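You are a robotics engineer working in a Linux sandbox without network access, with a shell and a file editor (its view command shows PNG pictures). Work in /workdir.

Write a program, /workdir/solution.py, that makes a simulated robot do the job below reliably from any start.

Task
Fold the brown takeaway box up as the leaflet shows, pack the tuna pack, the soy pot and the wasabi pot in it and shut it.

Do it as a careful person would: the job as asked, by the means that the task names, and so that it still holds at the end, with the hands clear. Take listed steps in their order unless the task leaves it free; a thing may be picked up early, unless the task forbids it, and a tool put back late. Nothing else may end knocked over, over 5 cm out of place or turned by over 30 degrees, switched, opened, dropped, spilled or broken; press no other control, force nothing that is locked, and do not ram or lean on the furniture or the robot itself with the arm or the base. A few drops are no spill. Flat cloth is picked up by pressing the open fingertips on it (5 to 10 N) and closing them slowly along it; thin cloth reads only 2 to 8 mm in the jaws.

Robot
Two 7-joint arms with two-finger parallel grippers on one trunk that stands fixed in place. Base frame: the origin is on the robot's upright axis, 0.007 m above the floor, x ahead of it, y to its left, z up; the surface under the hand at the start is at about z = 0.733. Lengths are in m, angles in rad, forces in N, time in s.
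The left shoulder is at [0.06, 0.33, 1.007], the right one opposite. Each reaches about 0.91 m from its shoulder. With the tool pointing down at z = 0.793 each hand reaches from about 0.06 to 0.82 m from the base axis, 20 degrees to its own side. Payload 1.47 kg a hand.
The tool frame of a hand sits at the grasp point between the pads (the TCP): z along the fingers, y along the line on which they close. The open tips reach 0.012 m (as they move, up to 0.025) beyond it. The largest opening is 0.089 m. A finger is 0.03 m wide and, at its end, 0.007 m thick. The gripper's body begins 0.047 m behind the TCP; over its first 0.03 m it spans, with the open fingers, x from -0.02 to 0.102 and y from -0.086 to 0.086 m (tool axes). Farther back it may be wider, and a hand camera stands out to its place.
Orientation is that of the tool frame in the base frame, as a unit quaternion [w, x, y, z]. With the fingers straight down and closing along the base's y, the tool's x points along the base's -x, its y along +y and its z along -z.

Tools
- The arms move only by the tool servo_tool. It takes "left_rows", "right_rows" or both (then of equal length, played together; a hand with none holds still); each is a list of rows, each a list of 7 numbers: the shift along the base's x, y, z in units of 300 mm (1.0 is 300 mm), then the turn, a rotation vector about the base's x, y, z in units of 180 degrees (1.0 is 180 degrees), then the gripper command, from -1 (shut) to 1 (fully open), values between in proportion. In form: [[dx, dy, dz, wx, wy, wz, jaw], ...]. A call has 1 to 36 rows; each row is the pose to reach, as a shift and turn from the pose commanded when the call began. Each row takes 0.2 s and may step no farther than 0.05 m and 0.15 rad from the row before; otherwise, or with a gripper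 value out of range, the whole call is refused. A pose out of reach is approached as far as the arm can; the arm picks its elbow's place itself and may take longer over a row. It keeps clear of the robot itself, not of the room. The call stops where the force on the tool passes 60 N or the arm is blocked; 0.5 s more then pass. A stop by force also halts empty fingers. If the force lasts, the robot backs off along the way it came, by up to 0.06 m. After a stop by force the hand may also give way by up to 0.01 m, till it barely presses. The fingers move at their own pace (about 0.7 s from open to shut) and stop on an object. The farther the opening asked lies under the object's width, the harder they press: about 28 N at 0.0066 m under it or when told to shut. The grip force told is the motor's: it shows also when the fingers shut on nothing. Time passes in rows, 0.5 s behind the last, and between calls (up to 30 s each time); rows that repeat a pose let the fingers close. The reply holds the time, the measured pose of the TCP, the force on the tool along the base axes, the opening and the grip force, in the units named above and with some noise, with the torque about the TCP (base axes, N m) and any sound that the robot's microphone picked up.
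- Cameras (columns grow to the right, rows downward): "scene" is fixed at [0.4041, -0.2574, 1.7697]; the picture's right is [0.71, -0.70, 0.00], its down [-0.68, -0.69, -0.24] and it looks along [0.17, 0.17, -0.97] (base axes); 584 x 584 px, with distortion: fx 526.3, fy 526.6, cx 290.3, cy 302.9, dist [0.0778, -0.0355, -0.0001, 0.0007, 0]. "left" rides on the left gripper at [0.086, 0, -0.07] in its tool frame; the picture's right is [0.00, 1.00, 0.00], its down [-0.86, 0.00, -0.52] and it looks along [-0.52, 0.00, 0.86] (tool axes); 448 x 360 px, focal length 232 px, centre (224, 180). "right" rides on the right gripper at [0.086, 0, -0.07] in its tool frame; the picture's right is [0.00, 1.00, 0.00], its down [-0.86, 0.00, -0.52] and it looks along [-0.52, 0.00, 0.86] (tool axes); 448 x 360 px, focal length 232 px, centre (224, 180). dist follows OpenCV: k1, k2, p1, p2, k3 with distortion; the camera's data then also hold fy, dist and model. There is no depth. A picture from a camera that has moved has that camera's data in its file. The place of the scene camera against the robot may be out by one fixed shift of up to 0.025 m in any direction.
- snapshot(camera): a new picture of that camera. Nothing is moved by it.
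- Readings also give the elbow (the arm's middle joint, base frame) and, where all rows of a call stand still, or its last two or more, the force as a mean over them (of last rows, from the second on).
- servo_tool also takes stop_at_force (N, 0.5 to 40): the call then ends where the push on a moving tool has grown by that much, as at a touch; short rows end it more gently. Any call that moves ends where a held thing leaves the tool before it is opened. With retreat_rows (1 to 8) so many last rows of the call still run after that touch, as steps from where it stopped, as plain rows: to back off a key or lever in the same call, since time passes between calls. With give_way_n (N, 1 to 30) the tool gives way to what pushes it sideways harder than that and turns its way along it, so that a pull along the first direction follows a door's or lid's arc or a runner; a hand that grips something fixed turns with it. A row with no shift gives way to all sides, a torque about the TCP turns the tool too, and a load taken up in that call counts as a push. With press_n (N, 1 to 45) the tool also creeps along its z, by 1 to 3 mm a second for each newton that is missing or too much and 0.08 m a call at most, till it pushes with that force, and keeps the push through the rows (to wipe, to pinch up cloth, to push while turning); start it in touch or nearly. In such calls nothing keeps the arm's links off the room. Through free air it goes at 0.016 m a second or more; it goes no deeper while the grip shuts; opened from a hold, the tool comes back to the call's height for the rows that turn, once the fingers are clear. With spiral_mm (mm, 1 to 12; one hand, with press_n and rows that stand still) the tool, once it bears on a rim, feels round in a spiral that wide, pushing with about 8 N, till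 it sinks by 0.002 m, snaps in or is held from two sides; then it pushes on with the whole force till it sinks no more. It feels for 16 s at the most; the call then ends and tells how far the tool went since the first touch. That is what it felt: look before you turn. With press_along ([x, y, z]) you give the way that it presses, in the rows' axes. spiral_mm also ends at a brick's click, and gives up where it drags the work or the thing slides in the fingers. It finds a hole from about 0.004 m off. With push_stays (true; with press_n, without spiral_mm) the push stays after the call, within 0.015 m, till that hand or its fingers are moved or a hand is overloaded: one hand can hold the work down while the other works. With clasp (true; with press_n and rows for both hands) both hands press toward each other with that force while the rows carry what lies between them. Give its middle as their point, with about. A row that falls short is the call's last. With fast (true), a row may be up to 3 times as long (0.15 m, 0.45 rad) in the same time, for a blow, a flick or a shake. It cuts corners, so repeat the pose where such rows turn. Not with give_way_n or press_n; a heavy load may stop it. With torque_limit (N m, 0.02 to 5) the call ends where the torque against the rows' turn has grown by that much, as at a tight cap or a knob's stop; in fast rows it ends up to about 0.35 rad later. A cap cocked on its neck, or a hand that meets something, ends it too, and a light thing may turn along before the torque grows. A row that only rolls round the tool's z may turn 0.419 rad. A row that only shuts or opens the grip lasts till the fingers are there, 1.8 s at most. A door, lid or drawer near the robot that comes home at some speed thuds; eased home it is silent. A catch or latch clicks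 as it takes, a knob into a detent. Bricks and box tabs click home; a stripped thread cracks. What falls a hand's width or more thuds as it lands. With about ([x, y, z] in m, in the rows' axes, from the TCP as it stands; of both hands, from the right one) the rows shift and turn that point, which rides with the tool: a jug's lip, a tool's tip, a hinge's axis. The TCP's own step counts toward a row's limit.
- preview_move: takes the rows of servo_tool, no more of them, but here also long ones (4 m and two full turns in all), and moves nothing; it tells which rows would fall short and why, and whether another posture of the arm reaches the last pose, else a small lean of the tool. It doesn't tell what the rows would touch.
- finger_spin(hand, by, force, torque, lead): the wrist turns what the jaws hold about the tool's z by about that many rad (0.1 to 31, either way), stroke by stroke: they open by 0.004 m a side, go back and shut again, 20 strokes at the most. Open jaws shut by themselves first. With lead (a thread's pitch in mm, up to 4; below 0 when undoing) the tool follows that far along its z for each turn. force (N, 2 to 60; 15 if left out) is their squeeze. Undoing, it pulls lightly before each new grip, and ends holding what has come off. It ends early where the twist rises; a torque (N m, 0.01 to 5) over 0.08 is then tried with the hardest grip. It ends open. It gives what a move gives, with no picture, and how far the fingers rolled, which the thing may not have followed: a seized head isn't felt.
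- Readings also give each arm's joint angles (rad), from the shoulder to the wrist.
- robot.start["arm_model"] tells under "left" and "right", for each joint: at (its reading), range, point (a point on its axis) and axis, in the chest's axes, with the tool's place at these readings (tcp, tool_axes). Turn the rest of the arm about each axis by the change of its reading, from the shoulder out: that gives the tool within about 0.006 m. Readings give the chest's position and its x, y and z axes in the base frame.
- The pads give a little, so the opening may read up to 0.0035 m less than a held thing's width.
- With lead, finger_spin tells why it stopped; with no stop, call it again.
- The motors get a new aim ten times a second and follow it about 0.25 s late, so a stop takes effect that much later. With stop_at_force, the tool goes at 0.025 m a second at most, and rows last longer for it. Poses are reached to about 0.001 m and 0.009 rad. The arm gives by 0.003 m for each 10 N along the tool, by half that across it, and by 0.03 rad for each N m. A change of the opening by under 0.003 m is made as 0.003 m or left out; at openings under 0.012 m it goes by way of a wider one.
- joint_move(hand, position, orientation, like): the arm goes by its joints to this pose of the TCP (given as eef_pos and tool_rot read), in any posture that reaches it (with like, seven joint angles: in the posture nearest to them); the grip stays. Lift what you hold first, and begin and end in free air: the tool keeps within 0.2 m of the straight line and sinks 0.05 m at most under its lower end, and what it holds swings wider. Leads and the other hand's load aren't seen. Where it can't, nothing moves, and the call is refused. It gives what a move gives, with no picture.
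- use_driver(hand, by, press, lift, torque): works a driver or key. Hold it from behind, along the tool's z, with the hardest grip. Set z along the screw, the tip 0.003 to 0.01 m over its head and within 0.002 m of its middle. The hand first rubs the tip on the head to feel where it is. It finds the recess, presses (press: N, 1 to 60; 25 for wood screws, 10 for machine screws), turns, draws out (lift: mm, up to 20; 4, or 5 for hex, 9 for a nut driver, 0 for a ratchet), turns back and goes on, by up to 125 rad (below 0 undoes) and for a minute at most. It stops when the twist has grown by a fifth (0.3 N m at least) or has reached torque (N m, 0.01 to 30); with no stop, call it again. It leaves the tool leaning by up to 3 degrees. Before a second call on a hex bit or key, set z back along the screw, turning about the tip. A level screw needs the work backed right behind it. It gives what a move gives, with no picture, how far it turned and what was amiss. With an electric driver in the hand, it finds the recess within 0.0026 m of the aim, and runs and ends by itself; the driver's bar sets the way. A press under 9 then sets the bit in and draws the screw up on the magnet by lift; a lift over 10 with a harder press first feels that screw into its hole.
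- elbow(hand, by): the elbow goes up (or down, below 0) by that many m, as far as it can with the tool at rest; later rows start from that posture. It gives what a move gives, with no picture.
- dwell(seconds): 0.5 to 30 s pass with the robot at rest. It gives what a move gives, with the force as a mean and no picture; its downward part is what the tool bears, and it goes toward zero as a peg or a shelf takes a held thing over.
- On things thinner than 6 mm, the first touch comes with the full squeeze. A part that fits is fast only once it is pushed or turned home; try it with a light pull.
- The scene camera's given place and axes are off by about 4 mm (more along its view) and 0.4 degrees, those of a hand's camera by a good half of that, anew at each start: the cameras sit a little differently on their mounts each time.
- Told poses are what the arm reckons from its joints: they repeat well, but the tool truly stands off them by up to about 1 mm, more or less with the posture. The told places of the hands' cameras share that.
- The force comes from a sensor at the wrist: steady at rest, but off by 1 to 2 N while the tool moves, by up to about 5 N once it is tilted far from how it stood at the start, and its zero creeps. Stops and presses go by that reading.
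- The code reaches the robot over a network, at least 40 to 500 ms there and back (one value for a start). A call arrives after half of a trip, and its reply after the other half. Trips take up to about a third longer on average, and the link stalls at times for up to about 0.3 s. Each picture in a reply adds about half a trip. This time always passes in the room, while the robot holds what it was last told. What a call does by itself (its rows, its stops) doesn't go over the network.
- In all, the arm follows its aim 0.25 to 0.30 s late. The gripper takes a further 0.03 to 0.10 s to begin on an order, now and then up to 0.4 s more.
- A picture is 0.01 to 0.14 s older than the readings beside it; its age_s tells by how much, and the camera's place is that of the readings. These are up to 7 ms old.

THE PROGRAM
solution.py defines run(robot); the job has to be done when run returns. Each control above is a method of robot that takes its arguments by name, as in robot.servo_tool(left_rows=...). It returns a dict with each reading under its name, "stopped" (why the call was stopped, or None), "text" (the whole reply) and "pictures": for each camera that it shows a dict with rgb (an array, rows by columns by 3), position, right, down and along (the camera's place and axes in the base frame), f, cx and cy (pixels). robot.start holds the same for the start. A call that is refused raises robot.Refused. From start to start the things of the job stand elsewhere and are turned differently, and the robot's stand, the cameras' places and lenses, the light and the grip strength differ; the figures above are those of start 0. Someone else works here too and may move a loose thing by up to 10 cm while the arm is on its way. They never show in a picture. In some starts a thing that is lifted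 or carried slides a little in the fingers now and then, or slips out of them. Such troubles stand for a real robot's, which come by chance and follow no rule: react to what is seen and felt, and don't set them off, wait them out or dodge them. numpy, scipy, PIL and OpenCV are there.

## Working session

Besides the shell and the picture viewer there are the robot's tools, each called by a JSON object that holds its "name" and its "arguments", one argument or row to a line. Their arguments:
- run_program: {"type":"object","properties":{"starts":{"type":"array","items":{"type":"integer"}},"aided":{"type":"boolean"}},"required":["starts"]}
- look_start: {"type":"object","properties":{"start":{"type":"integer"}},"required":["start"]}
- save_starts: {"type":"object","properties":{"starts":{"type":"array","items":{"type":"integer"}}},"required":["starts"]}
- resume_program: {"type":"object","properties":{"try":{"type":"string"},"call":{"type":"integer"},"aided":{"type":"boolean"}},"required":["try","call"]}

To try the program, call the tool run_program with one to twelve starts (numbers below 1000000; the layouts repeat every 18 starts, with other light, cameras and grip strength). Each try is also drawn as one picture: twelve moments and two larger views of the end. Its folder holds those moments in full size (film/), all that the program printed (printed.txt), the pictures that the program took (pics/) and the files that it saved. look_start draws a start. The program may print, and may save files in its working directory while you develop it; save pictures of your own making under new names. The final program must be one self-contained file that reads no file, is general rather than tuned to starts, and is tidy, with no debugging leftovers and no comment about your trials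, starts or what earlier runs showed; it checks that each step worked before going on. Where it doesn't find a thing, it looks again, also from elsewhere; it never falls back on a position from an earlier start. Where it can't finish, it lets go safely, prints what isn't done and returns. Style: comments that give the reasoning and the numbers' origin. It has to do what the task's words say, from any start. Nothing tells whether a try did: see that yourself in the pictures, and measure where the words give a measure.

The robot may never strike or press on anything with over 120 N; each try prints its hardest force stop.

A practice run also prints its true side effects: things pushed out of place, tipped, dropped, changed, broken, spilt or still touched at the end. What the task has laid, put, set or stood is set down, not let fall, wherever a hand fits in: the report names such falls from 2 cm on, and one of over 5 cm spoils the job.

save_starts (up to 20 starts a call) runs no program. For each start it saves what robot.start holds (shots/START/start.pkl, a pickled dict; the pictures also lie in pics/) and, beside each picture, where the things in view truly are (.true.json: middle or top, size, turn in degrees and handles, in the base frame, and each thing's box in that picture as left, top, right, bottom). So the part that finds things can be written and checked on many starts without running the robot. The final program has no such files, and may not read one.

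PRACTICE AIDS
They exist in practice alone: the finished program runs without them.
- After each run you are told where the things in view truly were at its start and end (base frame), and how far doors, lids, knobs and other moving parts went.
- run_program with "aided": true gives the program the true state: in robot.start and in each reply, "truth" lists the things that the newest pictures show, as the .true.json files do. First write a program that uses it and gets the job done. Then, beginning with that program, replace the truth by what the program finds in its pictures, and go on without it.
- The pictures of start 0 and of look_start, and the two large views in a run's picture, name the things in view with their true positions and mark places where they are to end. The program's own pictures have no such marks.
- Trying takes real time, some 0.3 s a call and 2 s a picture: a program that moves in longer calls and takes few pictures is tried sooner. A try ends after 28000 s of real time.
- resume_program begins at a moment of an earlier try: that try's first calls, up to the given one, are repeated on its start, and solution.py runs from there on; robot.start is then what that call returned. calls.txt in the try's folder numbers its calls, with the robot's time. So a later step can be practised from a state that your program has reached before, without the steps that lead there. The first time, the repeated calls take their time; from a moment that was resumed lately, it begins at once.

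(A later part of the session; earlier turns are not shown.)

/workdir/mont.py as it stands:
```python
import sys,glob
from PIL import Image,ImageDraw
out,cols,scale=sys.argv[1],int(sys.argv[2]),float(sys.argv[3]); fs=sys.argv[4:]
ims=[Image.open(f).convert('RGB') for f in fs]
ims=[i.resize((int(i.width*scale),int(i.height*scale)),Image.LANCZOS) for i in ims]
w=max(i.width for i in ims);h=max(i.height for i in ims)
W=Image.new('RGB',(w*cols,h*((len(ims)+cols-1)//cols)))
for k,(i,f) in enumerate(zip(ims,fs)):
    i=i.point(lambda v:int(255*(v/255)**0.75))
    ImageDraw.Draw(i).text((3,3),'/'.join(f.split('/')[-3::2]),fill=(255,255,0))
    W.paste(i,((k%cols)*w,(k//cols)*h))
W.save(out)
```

```bash
cd /workdir && mkdir -p bak/s091 && cp src/* bak/s091/ 2>/dev/null; cp solution.py bak/s091/solution_final.py; fs=""; for d in runs/091_start*; do fs="$fs $(ls $d/pics/*_left.png | tail -3 | head -1)"; done; python3 mont.py v/inbox091.png 4 0.8 $fs; fs=""; for d in runs/091_start*; do fs="$fs $(ls $d/pics/*_right.png | tail -1)"; done; python3 mont.py v/shut091.png 4 0.8 $fs; ls runs/091_start4041; grep -n -i "stop" runs/091_start4041/calls.txt | cut -c1-260 | head -20; head -5 runs/091_start4041/calls.txt | cut -c1-300
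```

```text
calls.txt
film
film.png
pics
printed.txt
solution.py
1 3.0 s joint_move
2 6.5 s joint_move
3 8.0 s servo_tool
4 8.1 s snapshot
5 8.3 s snapshot
```

View /workdir/v/inbox091.png

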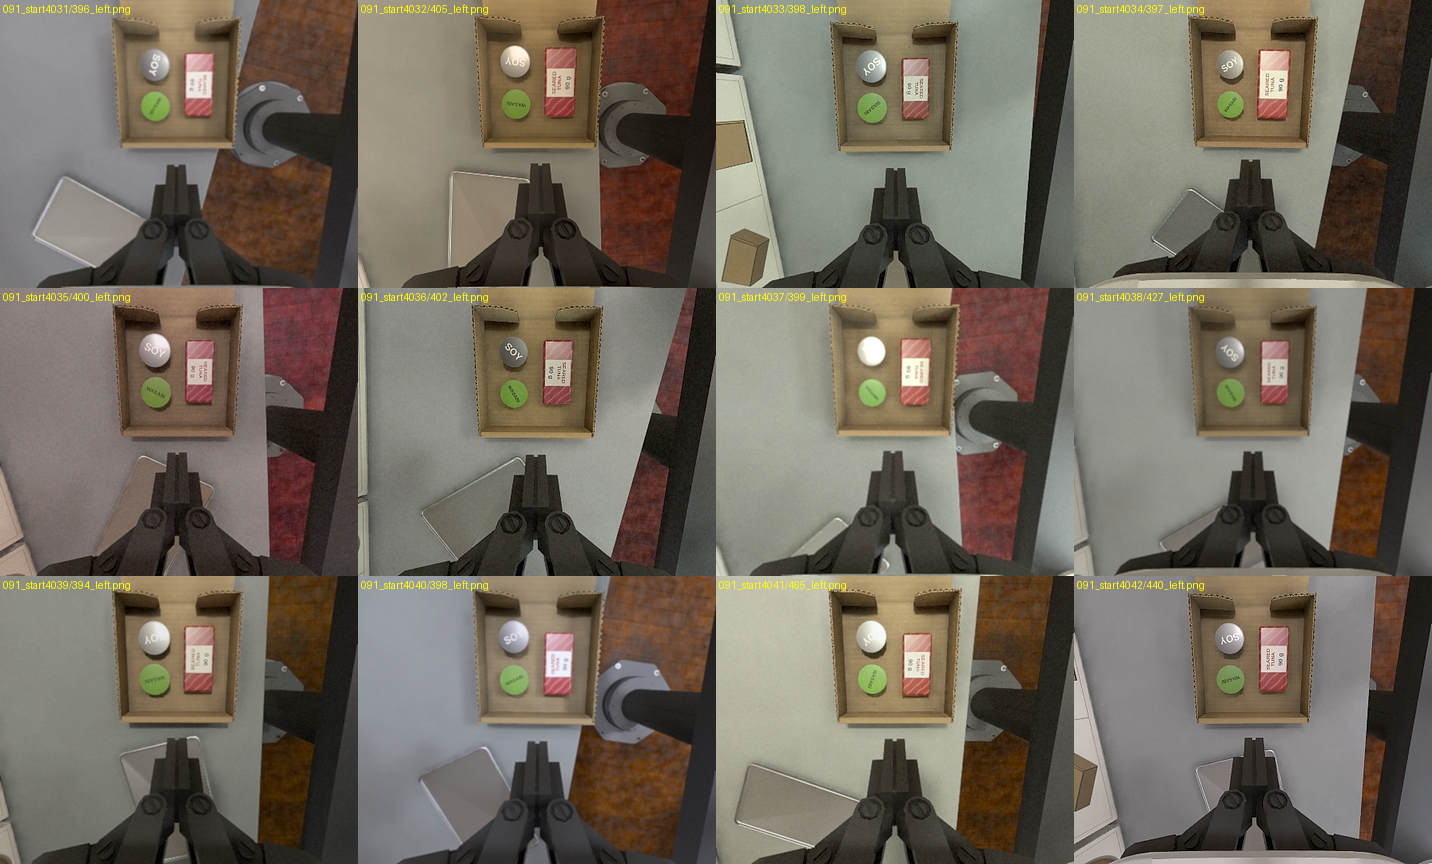

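View /workdir/v/shut091.png

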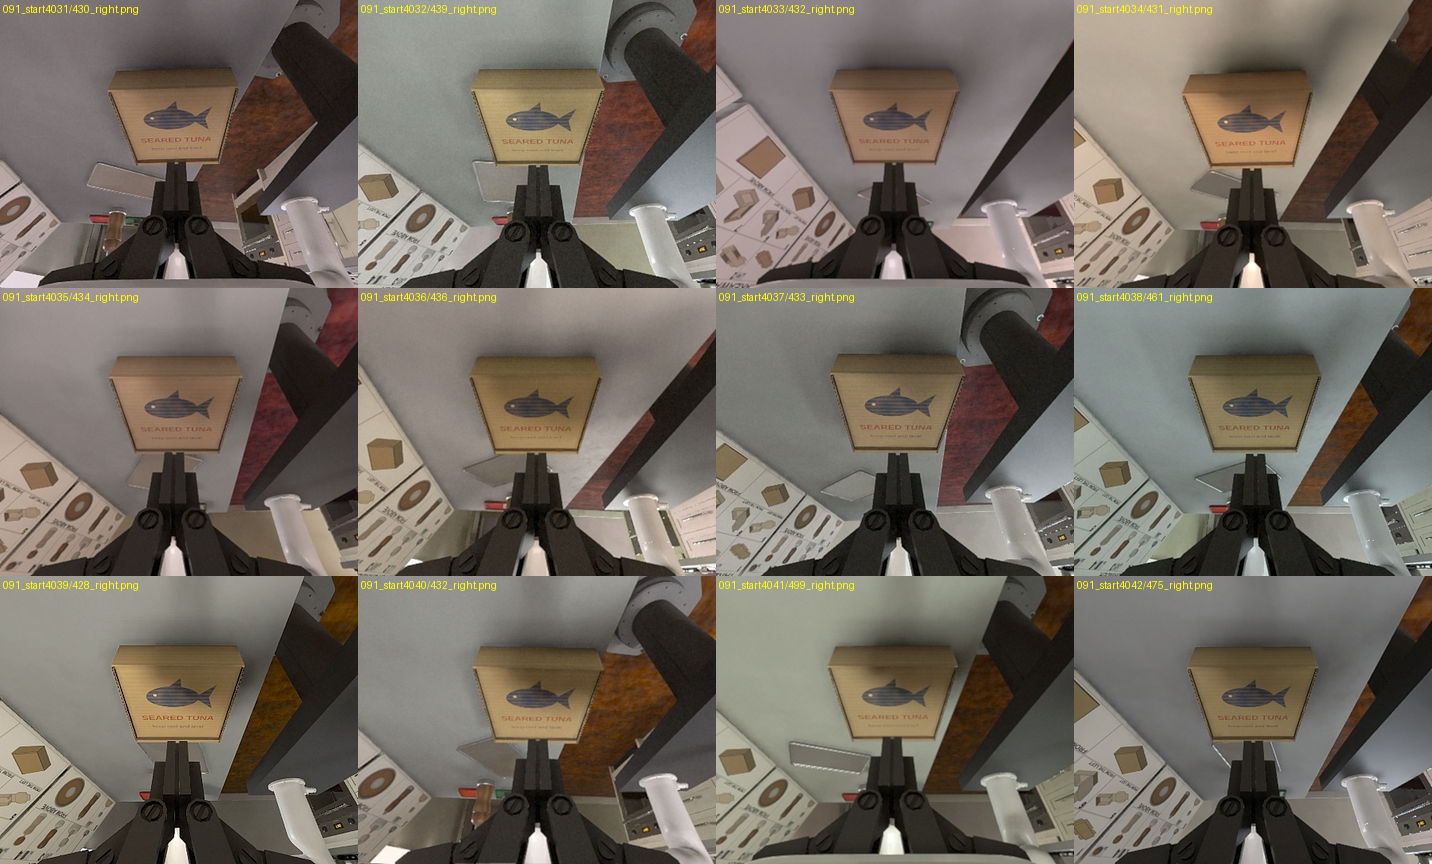

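```bash
cd /workdir && for s in 4040 4041 4038 4042; do echo $s; awk '{printf "%s", substr($4,1,1)=="s" ? ($4=="snapshot"?"o":".") : toupper(substr($4,1,1))} NR%100==0{printf "\n"}' runs/091_start$s/calls.txt; echo; done; ls runs/091_start4041/pics | grep png | tr '\n' ' ' | cut -c1-1500; sed -n 440,640p solution.py
```

```text
4040
JJ.ooo.ooo..........oo.ooo.ooo.ooo..........................ooo.............ooo....................o
oo.............ooo.......ooo....ooo....ooo.........ooo....ooo....ooo...ooo..................ooo.....
..ooo................F.F...o...........ooo....ooo...ooo..........................ooo................
......Jooo.o.o..........o.o.o..........o.o.o.o..........o.Jooo..........................ooo
4041
JJ.ooo.ooo..............oo.ooo.ooo.ooo..........................ooo............JJooo......ooo....JJo
oo......ooo.....JJooo......ooo.............ooo....................ooo.............ooo.......ooo....o
oo....ooo.........ooo....ooo....ooo...ooo..................ooo.......ooo.................F.F...o....
.......ooo....ooo...ooo..........................ooo......................Jooo.o.o..........o.o.o...
.......o.o.o.o..........o.Jooo..........................ooo
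4038
JJ.ooo.o.ooo..........oo.ooo.ooo.ooo..........................ooo.............ooo...JJooo......ooo..
...........ooo....................ooo.............ooo.......ooo....ooo....ooo.........ooo....ooo....
ooo...ooo..................ooo.......ooo.................F...o...........ooo....ooo...ooo...........
...............ooo......................Jooo.o.o..........o.o.o..........o.o.o.o..........o.Jooo....
......................ooo
4042
JJ.ooo.ooo..........oo.ooo.ooo.ooo..........................ooo.............ooo...JJooo......ooo....
.........ooo....................ooo.............ooo.......ooo....ooo....ooo.........ooo....ooo....oo
o...ooo..................ooo.......ooo................F...o...........ooo....ooo...ooo..............
............ooo......................Jooo.o.o..........o.o.o..........o.o.o.o......o.o.o.o..........
o.Jooo..........................ooo
000_left.png 000_right.png 000_scene.png 005_left.png 006_right.png 007_scene.png 010_left.png 011_right.png 012_scene.png 031_left.png 033_right.png 035_left.png 036_right.png 037_scene.png 039_left.png 040_right.png 041_scene.png 044_left.png 045_right.png 046_scene.png 081_left.png 082_right.png 083_scene.png 103_left.png 104_right.png 105_scene.png 113_left.png 114_right.png 115_scene.png 123_left.png 124_right.png 125_scene.png 133_left.png 134_right.png 135_scene.png 144_left.png 145_right.png 146_scene.png 154_left.png 155_right.png 156_scene.png 172_left.png 173_right.png 174_scene.png 197_left.png 198_right.png 199_scene.png 215_left.png 216_right.png 217_scene.png 225_left.png 226_right.png 227_scene.png 232_left.png 233_right.png 234_scene.png 239_left.png 240_right.png 241_scene.png 251_left.png 252_right.png 253_scene.png 258_left.png 259_right.png 260_scene.png 265_left.png 266_right.png 267_scene.png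 271_left.png 272_right.png 273_scene.png 293_left.png 294_right.png 295_scene.png 303_left.png 304_right.png 305_scene.png 331_left.png 343_left.png 344_right.png 345_scene.png 350_left.png 351_right.png 352_scene.png 356_left.png 357_right.png 358_scene.png 387_left.png 388_right.png 389_scene.png 414_left.png 415_right.png 416_scene.png 418_left.png 420_left.png 431_left.png 433_left.png 435_left.png 447_left.png 449_left.png 451_left.png 453_left.png 465_left.png 468_left.png 469_right.png 470_scene.png 498_left.png 499_right.png 500_scene.png 
                   for limit in (0.14, 0.2, 0.28, 0.4, 0.55, 0.7) for brown in (0.4, 0.6, 0.9)]}
    _, down, depth = np.moveaxis(view.seen(grid), -1, 0)
    # The hand's own knuckles, with their round black screws, fill the picture's lowest quarter.
    unseen = cv2.dilate(np.uint8(np.isnan(g) | (down > 0.38 * depth)), np.ones((5, 5)), borderValue=1) > 0
    found = {}
    for name in GOODS:
        usual, play = SHAPES[name]
        best = 1.0
        for blobs in (blobs_in(mask, unseen) for mask in masks[name]):
            # A label may part a thing in two.
            for blob in blobs + [cv2.convexHull(np.vstack(pair)) for pair in combinations(blobs, 2)]:
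                corners = cv2.boxPoints(cv2.minAreaRect(blob))[:, ::-1] * cell
                sides = sorted(np.diff(corners[:3], axis=0), key=np.linalg.norm)[::-1]
                size, place = np.linalg.norm(sides, axis=1), grid[0, 0] + [*corners.mean(axis=0), 0]
                fill = cv2.contourArea(blob) * cell ** 2 / size.prod()
                # Seen aslant, its wall adds to the patch; less so for the pots, which taper.
                slant = (place - view.eye()) / (view.eye()[2] - place[2]) * [1, 1, 0] * GOODS_HEIGHT
                if name != TUNA:
                    slant *= 1 - 0.004 / max(np.linalg.norm(slant), 0.004)
                size, place = size - np.abs(unit(sides) @ slant[:2]), place + slant / 2
                misfit = np.hypot(np.linalg.norm((np.r_[size, size[1] / size[0], fill] - usual) / play),
                                  np.linalg.norm(place - middle) / (2 * half))
                if misfit < best:
                    best, found[name] = misfit, Thing(place, unit([*sides[0], 0]), *size)
    return found

# -------------------------------------------------------------------------------------- arms

FINGER_WIDE, FINGER_THICK = 0.015, 0.007    # half a finger's width; its thickness at the tip
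STIFFNESS = 1700                            # N/m by which an arm gives way, at its stiffest
SHOULDER = {"left": np.array([0.06, 0.33, 1.007]), "right": np.array([0.06, -0.33, 1.007])}


def within_reach(hand, pose):
    """Leans a hand about its fingertips toward its shoulder, as far as it takes to get there.
    By the arm's model the wrist lies 0.247 behind the TCP and 0.076 aside, and at most 0.649 from
    the shoulder; the last 0.012 of that are left unused, for a straight arm moves badly."""
    axis = np.cross(pose.R[:, 2], pose.p - SHOULDER[hand])
    for angle in np.arange(0, 25, 0.25):
        leant = pose.swung(pose.tips(), axis, angle)
        x, y, z = (leant.p - SHOULDER[hand]) @ leant.R
        if np.hypot(z - 0.247, np.hypot(x, y) - 0.076) < 0.637:
            break
    return leant


def turn_between(a, b):
    return Rotation.from_matrix(b.R @ a.R.T).as_rotvec()


def between(a, b, t):
    turn = Rotation.from_rotvec(turn_between(a, b) * t).as_matrix()
    return Pose(a.p + (b.p - a.p) * t, turn @ a.R, a.w + (b.w - a.w) * t)


def straight_rows(start, end, step, turn):
    """Rows that take both hands from one pair of poses to the next in short enough steps."""
    count = max(max(np.linalg.norm(end[h].p - start[h].p) / step,
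                    np.linalg.norm(turn_between(start[h], end[h])) / turn) for h in HANDS)
    count = max(1, int(np.ceil(count)))
    return [{h: between(start[h], end[h], (i + 1) / count) for h in HANDS} for i in range(count)]


class Arms:
    """Moves the hands through poses, and keeps track of where they are aimed and what they feel."""

    def __init__(self, robot):
        self.robot, self.reply = robot, robot.start
        self.aim = {hand: self.measured(hand) for hand in HANDS}
        self.told = dict(self.aim)      # what the robot counts rows from; a stop resets it
        self.zero = {hand: np.zeros(3) for hand in HANDS}
        self.clicks = 0

    def measured(self, hand):
        w, x, y, z = self.reply[hand + "_tool_rot"]
        return Pose(np.array(self.reply[hand + "_eef_pos"]), Rotation.from_quat([x, y, z, w]).as_matrix(),
                    self.reply[hand + "_opening"])

    def force(self, hand):
        return np.array(self.reply[hand + "_ft_force"]) - self.zero[hand]

    def tare(self, hand):
        """The force reading drifts with the hand's tilt, so it is zeroed in free air before use."""
        self.zero[hand] = np.array(self.reply[hand + "_ft_force"])

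    def relaxed(self, hand):
        """Where the hand truly is, without the push that its aim adds."""
        return self.measured(hand).opened(self.aim[hand].w)

    def move(self, ways, step=0.04, turn=0.13, rest=0.0, touch=None):
        """Takes each hand in `ways` through its poses, leg by leg together, and rests there for
        some seconds. A hand without poses keeps its aim, and so its push. With `touch` (N) the
        move ends at a touch, and tells whether there was one."""
        moving = list(ways)
        ways = {h: [way] if isinstance(way, Pose) else list(way) for h, way in {**self.aim, **ways}.items()}
        rows = [self.aim]
        for leg in range(max(map(len, ways.values()))):
            end = {hand: within_reach(hand, way[min(leg, len(way) - 1)]) for hand, way in ways.items()}
            rows += straight_rows(rows[-1], end, step, turn)
        rows = rows[1:] + rows[-1:] * round(rest / 0.2)
        while rows:
            rows = straight_rows(self.told, rows[0], 0.049, 0.149) + rows[1:]
            done, stopped = self.play(rows[:36], touch)
            if "as much as was asked" in stopped:
                self.aim.update({hand: self.told[hand] for hand in moving})
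                return True
            if stopped and "held thing" not in stopped:     # the steps check their grips themselves
                self.aim = dict(self.told)
                raise Trouble(stopped)
            rows = rows[done:]
            if stopped:     # the stop has taken all push away: it is built up again first
                rows = [self.aim] * 3 + rows
        return False

    def play(self, rows, touch):
        """One call of the servo tool; gives how many rows ran and why it stopped."""
        arguments = {"stop_at_force": touch} if touch else {}
        for hand, told in self.told.items():
            arguments[hand + "_rows"] = [
                np.r_[(row[hand].p - told.p) / 0.3, turn_between(told, row[hand]) / np.pi,
                      np.clip(row[hand].w / 0.0445 - 1, -1, 1)].tolist() for row in rows]
        self.reply = self.robot.servo_tool(**arguments)
        text, stopped = self.reply["text"], self.reply["stopped"] or ""
        self.clicks += sum(line.count("click") for line in text.splitlines() if line.startswith("heard"))
        short = "".join(re.findall(r".*out of reach.*", text))
        row = re.search(r"row (\d+)", stopped + short)
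        done = int(row.group(1)) if row else len(rows)
        self.aim = dict(rows[done - 1])
        self.told = {hand: self.relaxed(hand) if stopped or hand + " hand" in short else self.aim[hand]
                     for hand in HANDS}
        return done, stopped + short

    def go(self, hand, way, **how):
        return self.move({hand: way}, **how)

    def rise(self, hand, by, **how):
        self.go(hand, self.relaxed(hand).shifted(by * Z), **how)

    def grip(self, hand, w):
        """Sets the opening, and gives the one that the fingers reach."""
        self.go(hand, self.aim[hand].opened(w), rest=0.8)
        return self.measured(hand).w

    def squeeze(self, hand, force):
        """Squeezes for a moment harder than a plain grip does, and gives the opening afterwards.
        The only tool that sets the squeeze also rolls the wrist; the least roll is asked and undone."""
        self.reply = self.robot.finger_spin(hand=hand, by=-0.1, force=force)
        self.told = {either: self.measured(either) for either in HANDS}
        return self.grip(hand, 0)

    def push(self, forces):
        """Aims hands that are in touch so much deeper that they push with these forces."""
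        for _ in range(2):
            self.move({hand: self.aim[hand].shifted((wanted + self.force(hand)) / STIFFNESS)
                       for hand, wanted in forces.items()}, step=0.005, rest=0.4)

    def touch_down(self, hand, pose, above=0.015):
        """Lowers the hand onto what should be at this pose; gives how much higher it was met."""
        self.go(hand, pose.shifted(above * Z), rest=0.4)
        self.tare(hand)
        while self.go(hand, pose.shifted(-max(0.01, 0.8 * above) * Z), step=0.0015, touch=2):
            height = self.measured(hand).p[2] - pose.p[2]
            # The force is unsteady in motion; a true touch still shows at rest, a little deeper.
            self.go(hand, pose.shifted((height - 0.0012) * Z), rest=0.2)
            if self.force(hand)[2] > 1:
                return height
        raise Trouble(f"the {hand} hand met nothing where it was to touch down")

    def press(self, hand, pose, force=20, above=0.015):
        self.touch_down(hand, pose, above)
        self.push({hand: -force * Z})

    def unwind(self, hand, pose):
        """Goes to a pose in the plain posture, elbow up and no twist in the arm, from which all
        the later moves stay inside the joints' ranges."""
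        pose, side = within_reach(hand, pose), 1 if hand == "right" else -1
        dx, dy, _ = pose.p - SHOULDER[hand]
        heading = np.arctan2(dy, dx)
        roll = wrap(np.arctan2(pose.R[1, 0], pose.R[0, 0]) - heading, 2 * np.pi)
        self.reply = self.robot.joint_move(
            hand=hand, position=pose.p.tolist(),
            orientation=np.roll(Rotation.from_matrix(pose.R).as_quat(), 1).tolist(),
            like=np.array([side * heading, 0.2, 0, 1.9, 0, 1.0, -side * roll]).tolist())
        self.aim[hand] = self.told[hand] = self.relaxed(hand)
        if self.reply["stopped"]:
            raise Trouble(self.reply["stopped"])


# --------------------------------------------------------------------------------------- job

TABLE_GUESS = 0.74          # the table's height as told, till it has been seen and touched
CAMERA_ON_HAND = np.array([0.086, 0, -0.07])
TIP_GIVE = 0.0007           # how far the fingertips give before a touch is felt
TRAY_FLOOR = 0.004
GRIP_HEIGHT = 0.0065        # fingertips this high clear the tray's rim, and their joints the next pot
SURVEY_EYES = {"left": np.array([0.58, 0.17, 0]), "right": np.array([0.56, -0.3, 0])}

# How the hands stand at the box. The left one works from the front and the right one from the
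# lid's end, leaning apart so that both fit over it.
LEFT_HOLDING = leaning(Y, 45, -Y)
LEFT_FOLDING = leaning(Y, 22, X)
```

```bash
cd /workdir && cat mk; cat L; cat src/g_run.py | tail -60; ls src
```

```text
#!/usr/bin/env python3
"""mk [last] [try first]: dev build; mk final: clean build"""
import sys,glob,base64,pickle
a=sys.argv[1:]
src=''.join(open(f).read() for f in sorted(glob.glob('/workdir/src/[a-y]*.py')))
if a==['final']:
    src=''.join(l for l in src.splitlines(True) if not l.rstrip().endswith('#DEV'))
else:
    last=a[0] if a else None; st=first=None
    if len(a)>1:
        first=a[2]; d=glob.glob(f'/workdir/runs/{a[1]}*')[0]; b=open(f'{d}/state_{first}.pkl','rb').read(); st=base64.b64encode(b); print(d,'call',pickle.loads(b)[0])
    src+=open('/workdir/src/z_dev.py').read()+f'STATE={st!r}\nFIRST={first!r}\nLAST={last!r}\n'
compile(src,'solution.py','exec'); open('/workdir/solution.py','w').write(src)
#!/bin/bash
# L [fromstep] [grep] [width]
n=${N:-$(ls runs | tail -1 | cut -c1-3)}; for d in runs/${n}*; do echo $d; sed -n "/^== ${1:-}/,\$p" $d/log.txt | grep -e "${2:-.}" | sed -e 's/stopped in row \([0-9]*\) (\(.\).* hand): the held thing.*/held \2 \1/' -e 's/ +-([^)]*)//' -e 's/ w0.0//g' -e 's/\(^== .* t [0-9]*\).*/\1/' | cut -c1-${3:-200}; done
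        arms.move({hand: arms.relaxed(hand) for hand in HANDS}, step=0.01)
        if self.carrying() and arms.force("left")[2] < 1:
            height = arms.aim["left"].tips()[2] - self.box["z"]
            arms.rise("left", -height, step=0.004, touch=3)
        # One after the other, so that the left hand still steadies the box when the lid springs back.
        for hand, aside in (("right", -0.06 * Y), ("left", 0.06 * Y)):
            if arms.measured(hand).w > arms.aim[hand].w + 0.001:
                arms.grip(hand, arms.measured(hand).w + 0.015)
            back = arms.aim[hand].shifted(-0.05 * arms.aim[hand].R[:, 2])
            high = back.shifted(max(self.box["z"] + 0.24 - back.p[2], 0) * Z)
            arms.go(hand, [back, high, high.shifted(aside)], step=0.02)

    def recover(self):
        """Stands back, finds the box anew and brings it to the work place if it has strayed."""
        self.let_go()
        if self.tray_y is not None:
            for hand, pose in self.overlooking(0.36, -45, -45).items():
                self.arms.unwind(hand, pose)
            self.locate(strict=False)
            if self.box.apart(self.work_place(), 2) and self.cameras == CAMERAS:
                self.fetch_box()

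    def attempt(self, step):
        """Tries a step a few times, each time from a fresh look; gives whether it worked."""
        for _ in range(4):
            try:
                step()
                return True
            except (Trouble, self.robot.Refused) as trouble:
                print("Trouble:", trouble)
                dev.log(f"TROUBLE {trouble}", "both"); self.look(CAMERAS)  #DEV
            try:
                self.recover()
            except (Trouble, self.robot.Refused) as trouble:
                print("Trouble in standing back:", trouble)
                dev.log(f"TROUBLE2 {trouble}", "both")  #DEV
        return False


def run(robot):
    job = Job(robot)
    job = dev.begin(robot)  #DEV
    plan = {
        "laying the flat box ready": [job.survey, job.place_blank, job.calibrate],
        "folding the sides up": [job.fold_near_side, job.fold_far_side],
        "folding the ears in": [job.fold_back_ears, job.fold_front_ears],
        "raising and locking the front wall":
            [job.crease_front, job.right_sides, job.raise_front, job.lock_front],
        "folding the back wall, the wings and the flap":
            [job.bring_box_near, job.refold_back_ears, job.crease_lid, job.fold_wing_and_flap],
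        **{"packing the " + name: [partial(job.pack, name)] for name in GOODS},
        "shutting the lid": [job.tuck_wing, job.tuck_flap]}
    for number, steps in enumerate(plan.values()):
        steps = (s for s in steps if dev.stage(job, s))  #DEV
        if not all(job.attempt(step) for step in steps):
            print("Not done:", "; ".join(list(plan)[number:]))
            dev.stage(job, 'failed')  #DEV
            return
    print("The box is folded, packed and shut.")
    dev.stage(job, 'end')  #DEV
a_geom.py
b_vision.py
c_arms.py
d_job.py
e_fold.py
f_pack.py
g_run.py
z_dev.py
```

```bash
cd /workdir && cat src/z_dev.py; d=runs/091_start4041/pics; python3 mont.py v/a4041.png 4 0.8 $d/081_left.png $d/082_right.png $d/103_left.png $d/104_right.png $d/113_left.png $d/114_right.png $d/133_left.png $d/134_right.png $d/154_left.png $d/155_right.png $d/172_left.png $d/173_right.png; sed -n '11,28p;64,82p' runs/091_start4041/calls.txt | tr '\n' ';'
```

```text
import pickle, base64, traceback
np.set_printoptions(precision=4, suppress=True, linewidth=220)
class Spy:
    def __init__(s, r): s.r = r; s.start = r.start; s.Refused = r.Refused; dev.note(r.start)
    def __getattr__(s, k):
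        f = getattr(s.r, k)
        def g(**a):
            dev.n += 1
            try: rep = f(**a)
            except s.Refused as e: dev.say('   REFUSED', k, str(e)[:300]); raise
            dev.note(rep)
            if k not in ('snapshot', 'preview_move'):
                odd = [l[:200] for l in rep['text'].split('\n') if not l.startswith(('t:', 'stops so far', 'left_', 'right_', 'chest', 'left joints allow', 'right joints allow')) and 'as much as was asked' not in l]
                if odd: dev.say('   !', dev.n, odd)
                if any('out of reach' in l for l in odd): dev.say({h: rep[h + '_joint angles'] for h in HANDS})
                dev.trace.append((dev.n, {k: v for k, v in rep.items() if k.startswith(('left_', 'right_')) or k == 't'}, dev.ang()))
            return rep
        return g
SHORT = {'left side': 'far side', 'right side': 'near side', 'left front ear': 'far front ear', 'right front ear': 'near front ear', 'left back ear': 'far back ear', 'right back ear': 'near back ear', 'front wall': 'front', 'wall top': 'top', 'inner wall': 'inner', 'back wall': 'back', 'lid': 'lid', 'lid flap': 'flap', 'left lid wing': 'far wing', 'right lid wing': 'near wing'}
def abbr(k): return ''.join(w[0] for w in k.split()) if ' ' in k else k[:3]
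class dev:
    n = 0; misfit = {}; T = {}; LOG = open('log.txt', 'w'); trace = []; told = {}
    def say(*a): print(*a, file=dev.LOG, flush=True)
    def note(rep):
        for t in dev.T.values(): t['old'] = True
        for t in rep.get('truth', []):
            k = t['name'].replace('brown takeaway box ', ''); dev.T[SHORT.get(k, k)] = dict(t)
    def ang(): return {k: t['now'] for k, t in sorted(dev.T.items()) if 'now' in t}
    def changes():
        out = []
        for k, v in dev.ang().items():
            if abs(v - dev.told.get(k, 0)) >= 1.5: out.append(f'{abbr(k)}={v:.0f}'); dev.told[k] = v
        return ' '.join(out)
    def off():
        b = dev.T.get('brown takeaway box'); B = dev.job.box
        if not b: return ''
        e = B.local(np.array(b['centre'])) * 1000
        return f"box{'~' if b.get('old') else ''}({e[0]:.1f},{e[1]:.1f},{e[2]-1.5:.1f},{wrap(b['yaw']-180-B['yaw']):.1f}" + (f",tilt {b['tilt']})" if b.get('tilt') else ')')
    def log(tag, hand=None, *more):
        A = dev.job.arms; s = ''
        for h in (HANDS if hand == 'both' else [hand] if hand else []):
            e = (A.measured(h).p - A.aim[h].p) * 1000; F = A.force(h)
            s += f" {h[0].upper()} e({e[0]:.0f},{e[1]:.0f},{e[2]:.0f}) F({F[0]:.1f},{F[1]:.1f},{F[2]:.1f}) w{A.measured(h).w*1000:.1f}"
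        dev.say(f'{dev.n} {tag}{s}', dev.off(), dev.changes(), *more)
    def fit(views, matches, result):
        k = np.cumsum([0] + [len(m[0]) for m in matches])
        dev.q = ' '.join(f'{v.camera[0]}{(np.abs(result.fun[a:b]) < 1.5).sum()}/{b - a}' for v, a, b in zip(views, k, k[1:]))
    def keep(job, views):
        pickle.dump((dict(job.box), dict(job.creases), {k: v.copy() for k, v in job.mounts.items()}, [(v.camera, v.picture) for v in views], dev.T, job.grey), open(f'look{dev.n:03d}.pkl', 'wb'))
    def located(job, q):
        B = job.box; doubt = dev.doubt; dev.q = f'q{q:.2f}'
        dev.say(f"{dev.n}  LOC ({B['x']:.3f},{B['y']:.3f},{B['yaw']:.1f})", dev.off(), dev.q, *([f"+-({doubt['x']*1000:.1f},{doubt['y']*1000:.1f},{doubt['yaw']:.2f})"] + [f"{abbr(k)}:{B[k]:.0f}/{dev.ang().get(k, -99):.0f}" for k in job.creases if k in doubt and doubt[k] < 1.5 and job.creases[k][1] > 3] if doubt else []))
    def goods(found):
        for k, g in found.items():
            t = dev.T.get(k)
            dev.say('   ', k, g.middle[:2], np.round([g.length * 1000, g.width * 1000], 1), *([np.round((g.middle - t['centre']) * 1000, 1), t['size'], round(wrap(np.degrees(np.arctan2(g.along[1], g.along[0])) - t['yaw'], 180), 1) if k == TUNA else ''] if t else []))
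    def begin(robot):
        job = dev.job = Job(Spy(robot)); dev.on = STATE is None
        if STATE:
            dev.n, d, a, dev.T = pickle.loads(base64.b64decode(STATE))
            job.box = Box(d.pop('box')); job.goods = {k: Thing(*v) for k, v in d.pop('goods').items()}; job.__dict__.update(d)
            job.arms.aim = {h: Pose(*v) for h, v in a[0].items()}; job.arms.zero = a[1]; job.arms.told = {h: Pose(*v) for h, v in a[-1 if len(a) > 2 else 0].items()}
        return job
    def stage(job, name):
        if not isinstance(name, str): name = getattr(name, '__name__', None) or name.args[0].split()[0]
        if name == FIRST: dev.on = True
        if not dev.on: return False
        d = {k: v for k, v in job.__dict__.items() if k not in ('robot', 'arms')}; d['box'] = dict(job.box); d['goods'] = {k: tuple(v) for k, v in d.get('goods', {}).items()}
        pickle.dump((dev.n, d, ({h: tuple(p) for h, p in job.arms.aim.items()}, job.arms.zero, {h: tuple(p) for h, p in job.arms.told.items()}), dev.T), open(f'state_{name}.pkl', 'wb'))
        pickle.dump(dev.trace, open('trace.pkl', 'wb'))
        dev.say(f"== {name} call {dev.n} t {job.arms.reply['t']}", dev.off(), ' '.join(f'{abbr(k)}={v:.0f}' for k, v in dev.ang().items() if abs(v) > 1.5))
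        if name == LAST: dev.on = False
        return dev.on
11 16.8 s servo_tool;12 20.9 s servo_tool;13 21.9 s servo_tool;14 23.2 s servo_tool;15 25.6 s servo_tool;16 26.6 s servo_tool;17 28.9 s servo_tool;18 30.0 s servo_tool;19 31.4 s servo_tool;20 32.4 s servo_tool;21 37.3 s servo_tool;22 41.5 s servo_tool;23 42.6 s servo_tool;24 46.4 s servo_tool;25 46.5 s snapshot;26 46.7 s snapshot;27 48.5 s servo_tool;28 48.6 s snapshot;64 106.6 s servo_tool;65 106.7 s snapshot;66 106.9 s snapshot;67 107.1 s snapshot;68 110.2 s servo_tool;69 115.9 s servo_tool;70 118.7 s servo_tool;71 120.0 s servo_tool;72 121.2 s servo_tool;73 123.5 s servo_tool;74 125.7 s servo_tool;75 130.6 s servo_tool;76 133.2 s servo_tool;77 134.1 s servo_tool;78 137.6 s servo_tool;79 141.4 s servo_tool;80 143.7 s joint_move;81 145.3 s joint_move;82 145.5 s snapshot;
```

View /workdir/v/a4041.png

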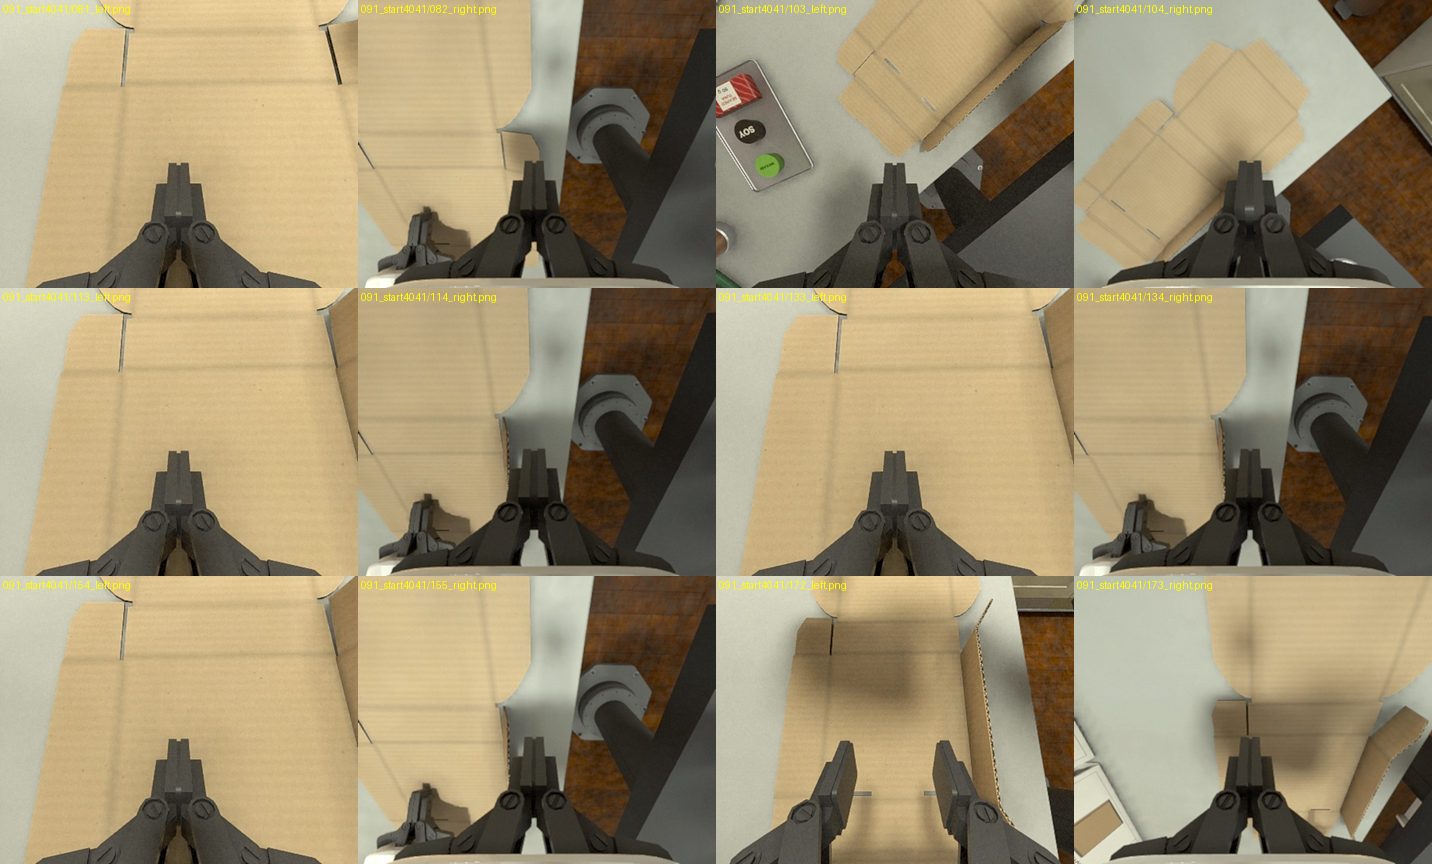

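```bash
cd /workdir && grep -n "def bend" -A 62 src/e_fold.py; ./mk fold_far_side
```

```text
48:    def bend(self, crease, outward, depth, camera, start, peak, w=0.0):
49-        """The right hand gets under a panel's raised edge and pushes the panel over to `peak`
50-        degrees: with the pad of its outer finger if `w` opens it, else with the shut fingers."""
51-        R = leaning(outward, 15, camera)
52-        spot = (0, np.sign(R[:, 1] @ outward) * (w / 2 if w else -FINGER_THICK))
53-        floor = 0.0015 if w else 0.0035     # of the pushing edge, when the fingers skim the table
54-        lever = depth - 0.012               # hands and box give about 1 mm a newton, the crease takes 5 N
55-
56-        def at(out, z):
57-            return self.at([*crease, z] + outward * out, R, w, spot)
58-
59-        def pushing(angle):
60-            return at(lever * cosd(angle) + CARD / 2 * sind(angle),
61-                      max(floor, lever * sind(angle) + CARD / 2 * (1 - cosd(angle))))
62-
63-        arms = self.arms
64-        arms.go("right", [at(depth + 0.015, depth + 0.015), at(depth + 0.012, floor + 0.012)], rest=0.4)
65-        arms.tare("right")
66-        way = [at(depth + 0.008, floor)] + [pushing(a) for a in range(start, 81, 10)]
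67-        arms.go("right", way, step=0.005, rest=0.2)
68-        dev.log("bend 80", "both")  #DEV
69-        if np.linalg.norm(arms.force("right")) > 12:    # going on would crush the card
70-            raise Trouble("the fingers are caught on a panel's edge")
71-        arms.go("right", [pushing(a) for a in np.linspace(80, peak, 9)], step=0.008, rest=0.4)
72-        for _ in range(2):      # makes up for the arm's give; a crease takes its set in some seconds
73-            missing = np.clip(pushing(peak).p - arms.measured("right").p, -0.006, 0.006)
74-            arms.go("right", arms.aim["right"].shifted(missing), step=0.003, rest=0.4 if w else 2)
75-        dev.log("bend peak", "both")  #DEV
76-        if not w and np.linalg.norm(arms.force("right")) < 1.2:
77-            raise Trouble("a panel slipped from the fingers")
78-        way = [pushing(a) for a in np.linspace(peak, 60, 5)] + [at(0.025 + w / 2, depth + 0.02)]
79-        arms.go("right", way, step=0.015)
80-        dev.log("bend rest")  #DEV
81-
82-    def stand_side(self, side):
83-        """Bends a side whose edge is in the air till it stands by itself. On the way its ears
84-        meet the flat walls and are levered outward."""
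85-        name, ears = SIDE_NAME[side] + " side", [f"{SIDE_NAME[side]} {end} ear" for end in ("front", "back")]
86-        self.hold("left", -side * 0.04, -0.004, LEFT_HOLDING, force=26)
87-        self.locate()
88-        if self.box[name] < 4:
89-            raise Trouble(f"the {name} still lies flat")
90-        # Only a pad is sharp enough to get under a low edge; only shut fingers are stiff enough to go on.
91-        self.bend((side * SIDE_X, -0.02), side * X, WALL, -Y, 0, 90, w=0.04)
92-        self.bend((side * SIDE_X, -0.02), side * X, WALL, -Y, 20, 156)
93-        self.arms.move({
94-            "left": [self.arms.relaxed("left").shifted(0.03 * Z), self.at([0, 0.05, 0.1], LEFT_HOLDING, 0.05)],
95-            "right": [self.at(p, RIGHT_UPRIGHT) for p in ([side * 0.12, -0.12, 0.1], [0.08, -0.16, 0.12])]})
96-        self.expect(-15, 15, *ears)
97-        if not self.folded(87, 6, name):
98-            raise Trouble(f"the {name} did not come up")
99-
100-    def fold_near_side(self):
101-        """The first fold; once this side stands, the jaws have a hold on the blank."""
102-        if self.box["near side"] < 8:
103-            self.peel_blank()
104-        self.arms.move({"left": self.at([0.04, 0, 0.05], LEFT_HOLDING),
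105-                        "right": self.at([-0.13, -0.16, 0.1], RIGHT_UPRIGHT)})
106-        self.stand_side(NEAR)
107-
108-    def swing(self, hand, path, angle):
109-        """One hand has the near side in its jaws and swings the blank up along `path` against a
110-        panel that the other pins, which leaves that panel with its edge in the air."""
```

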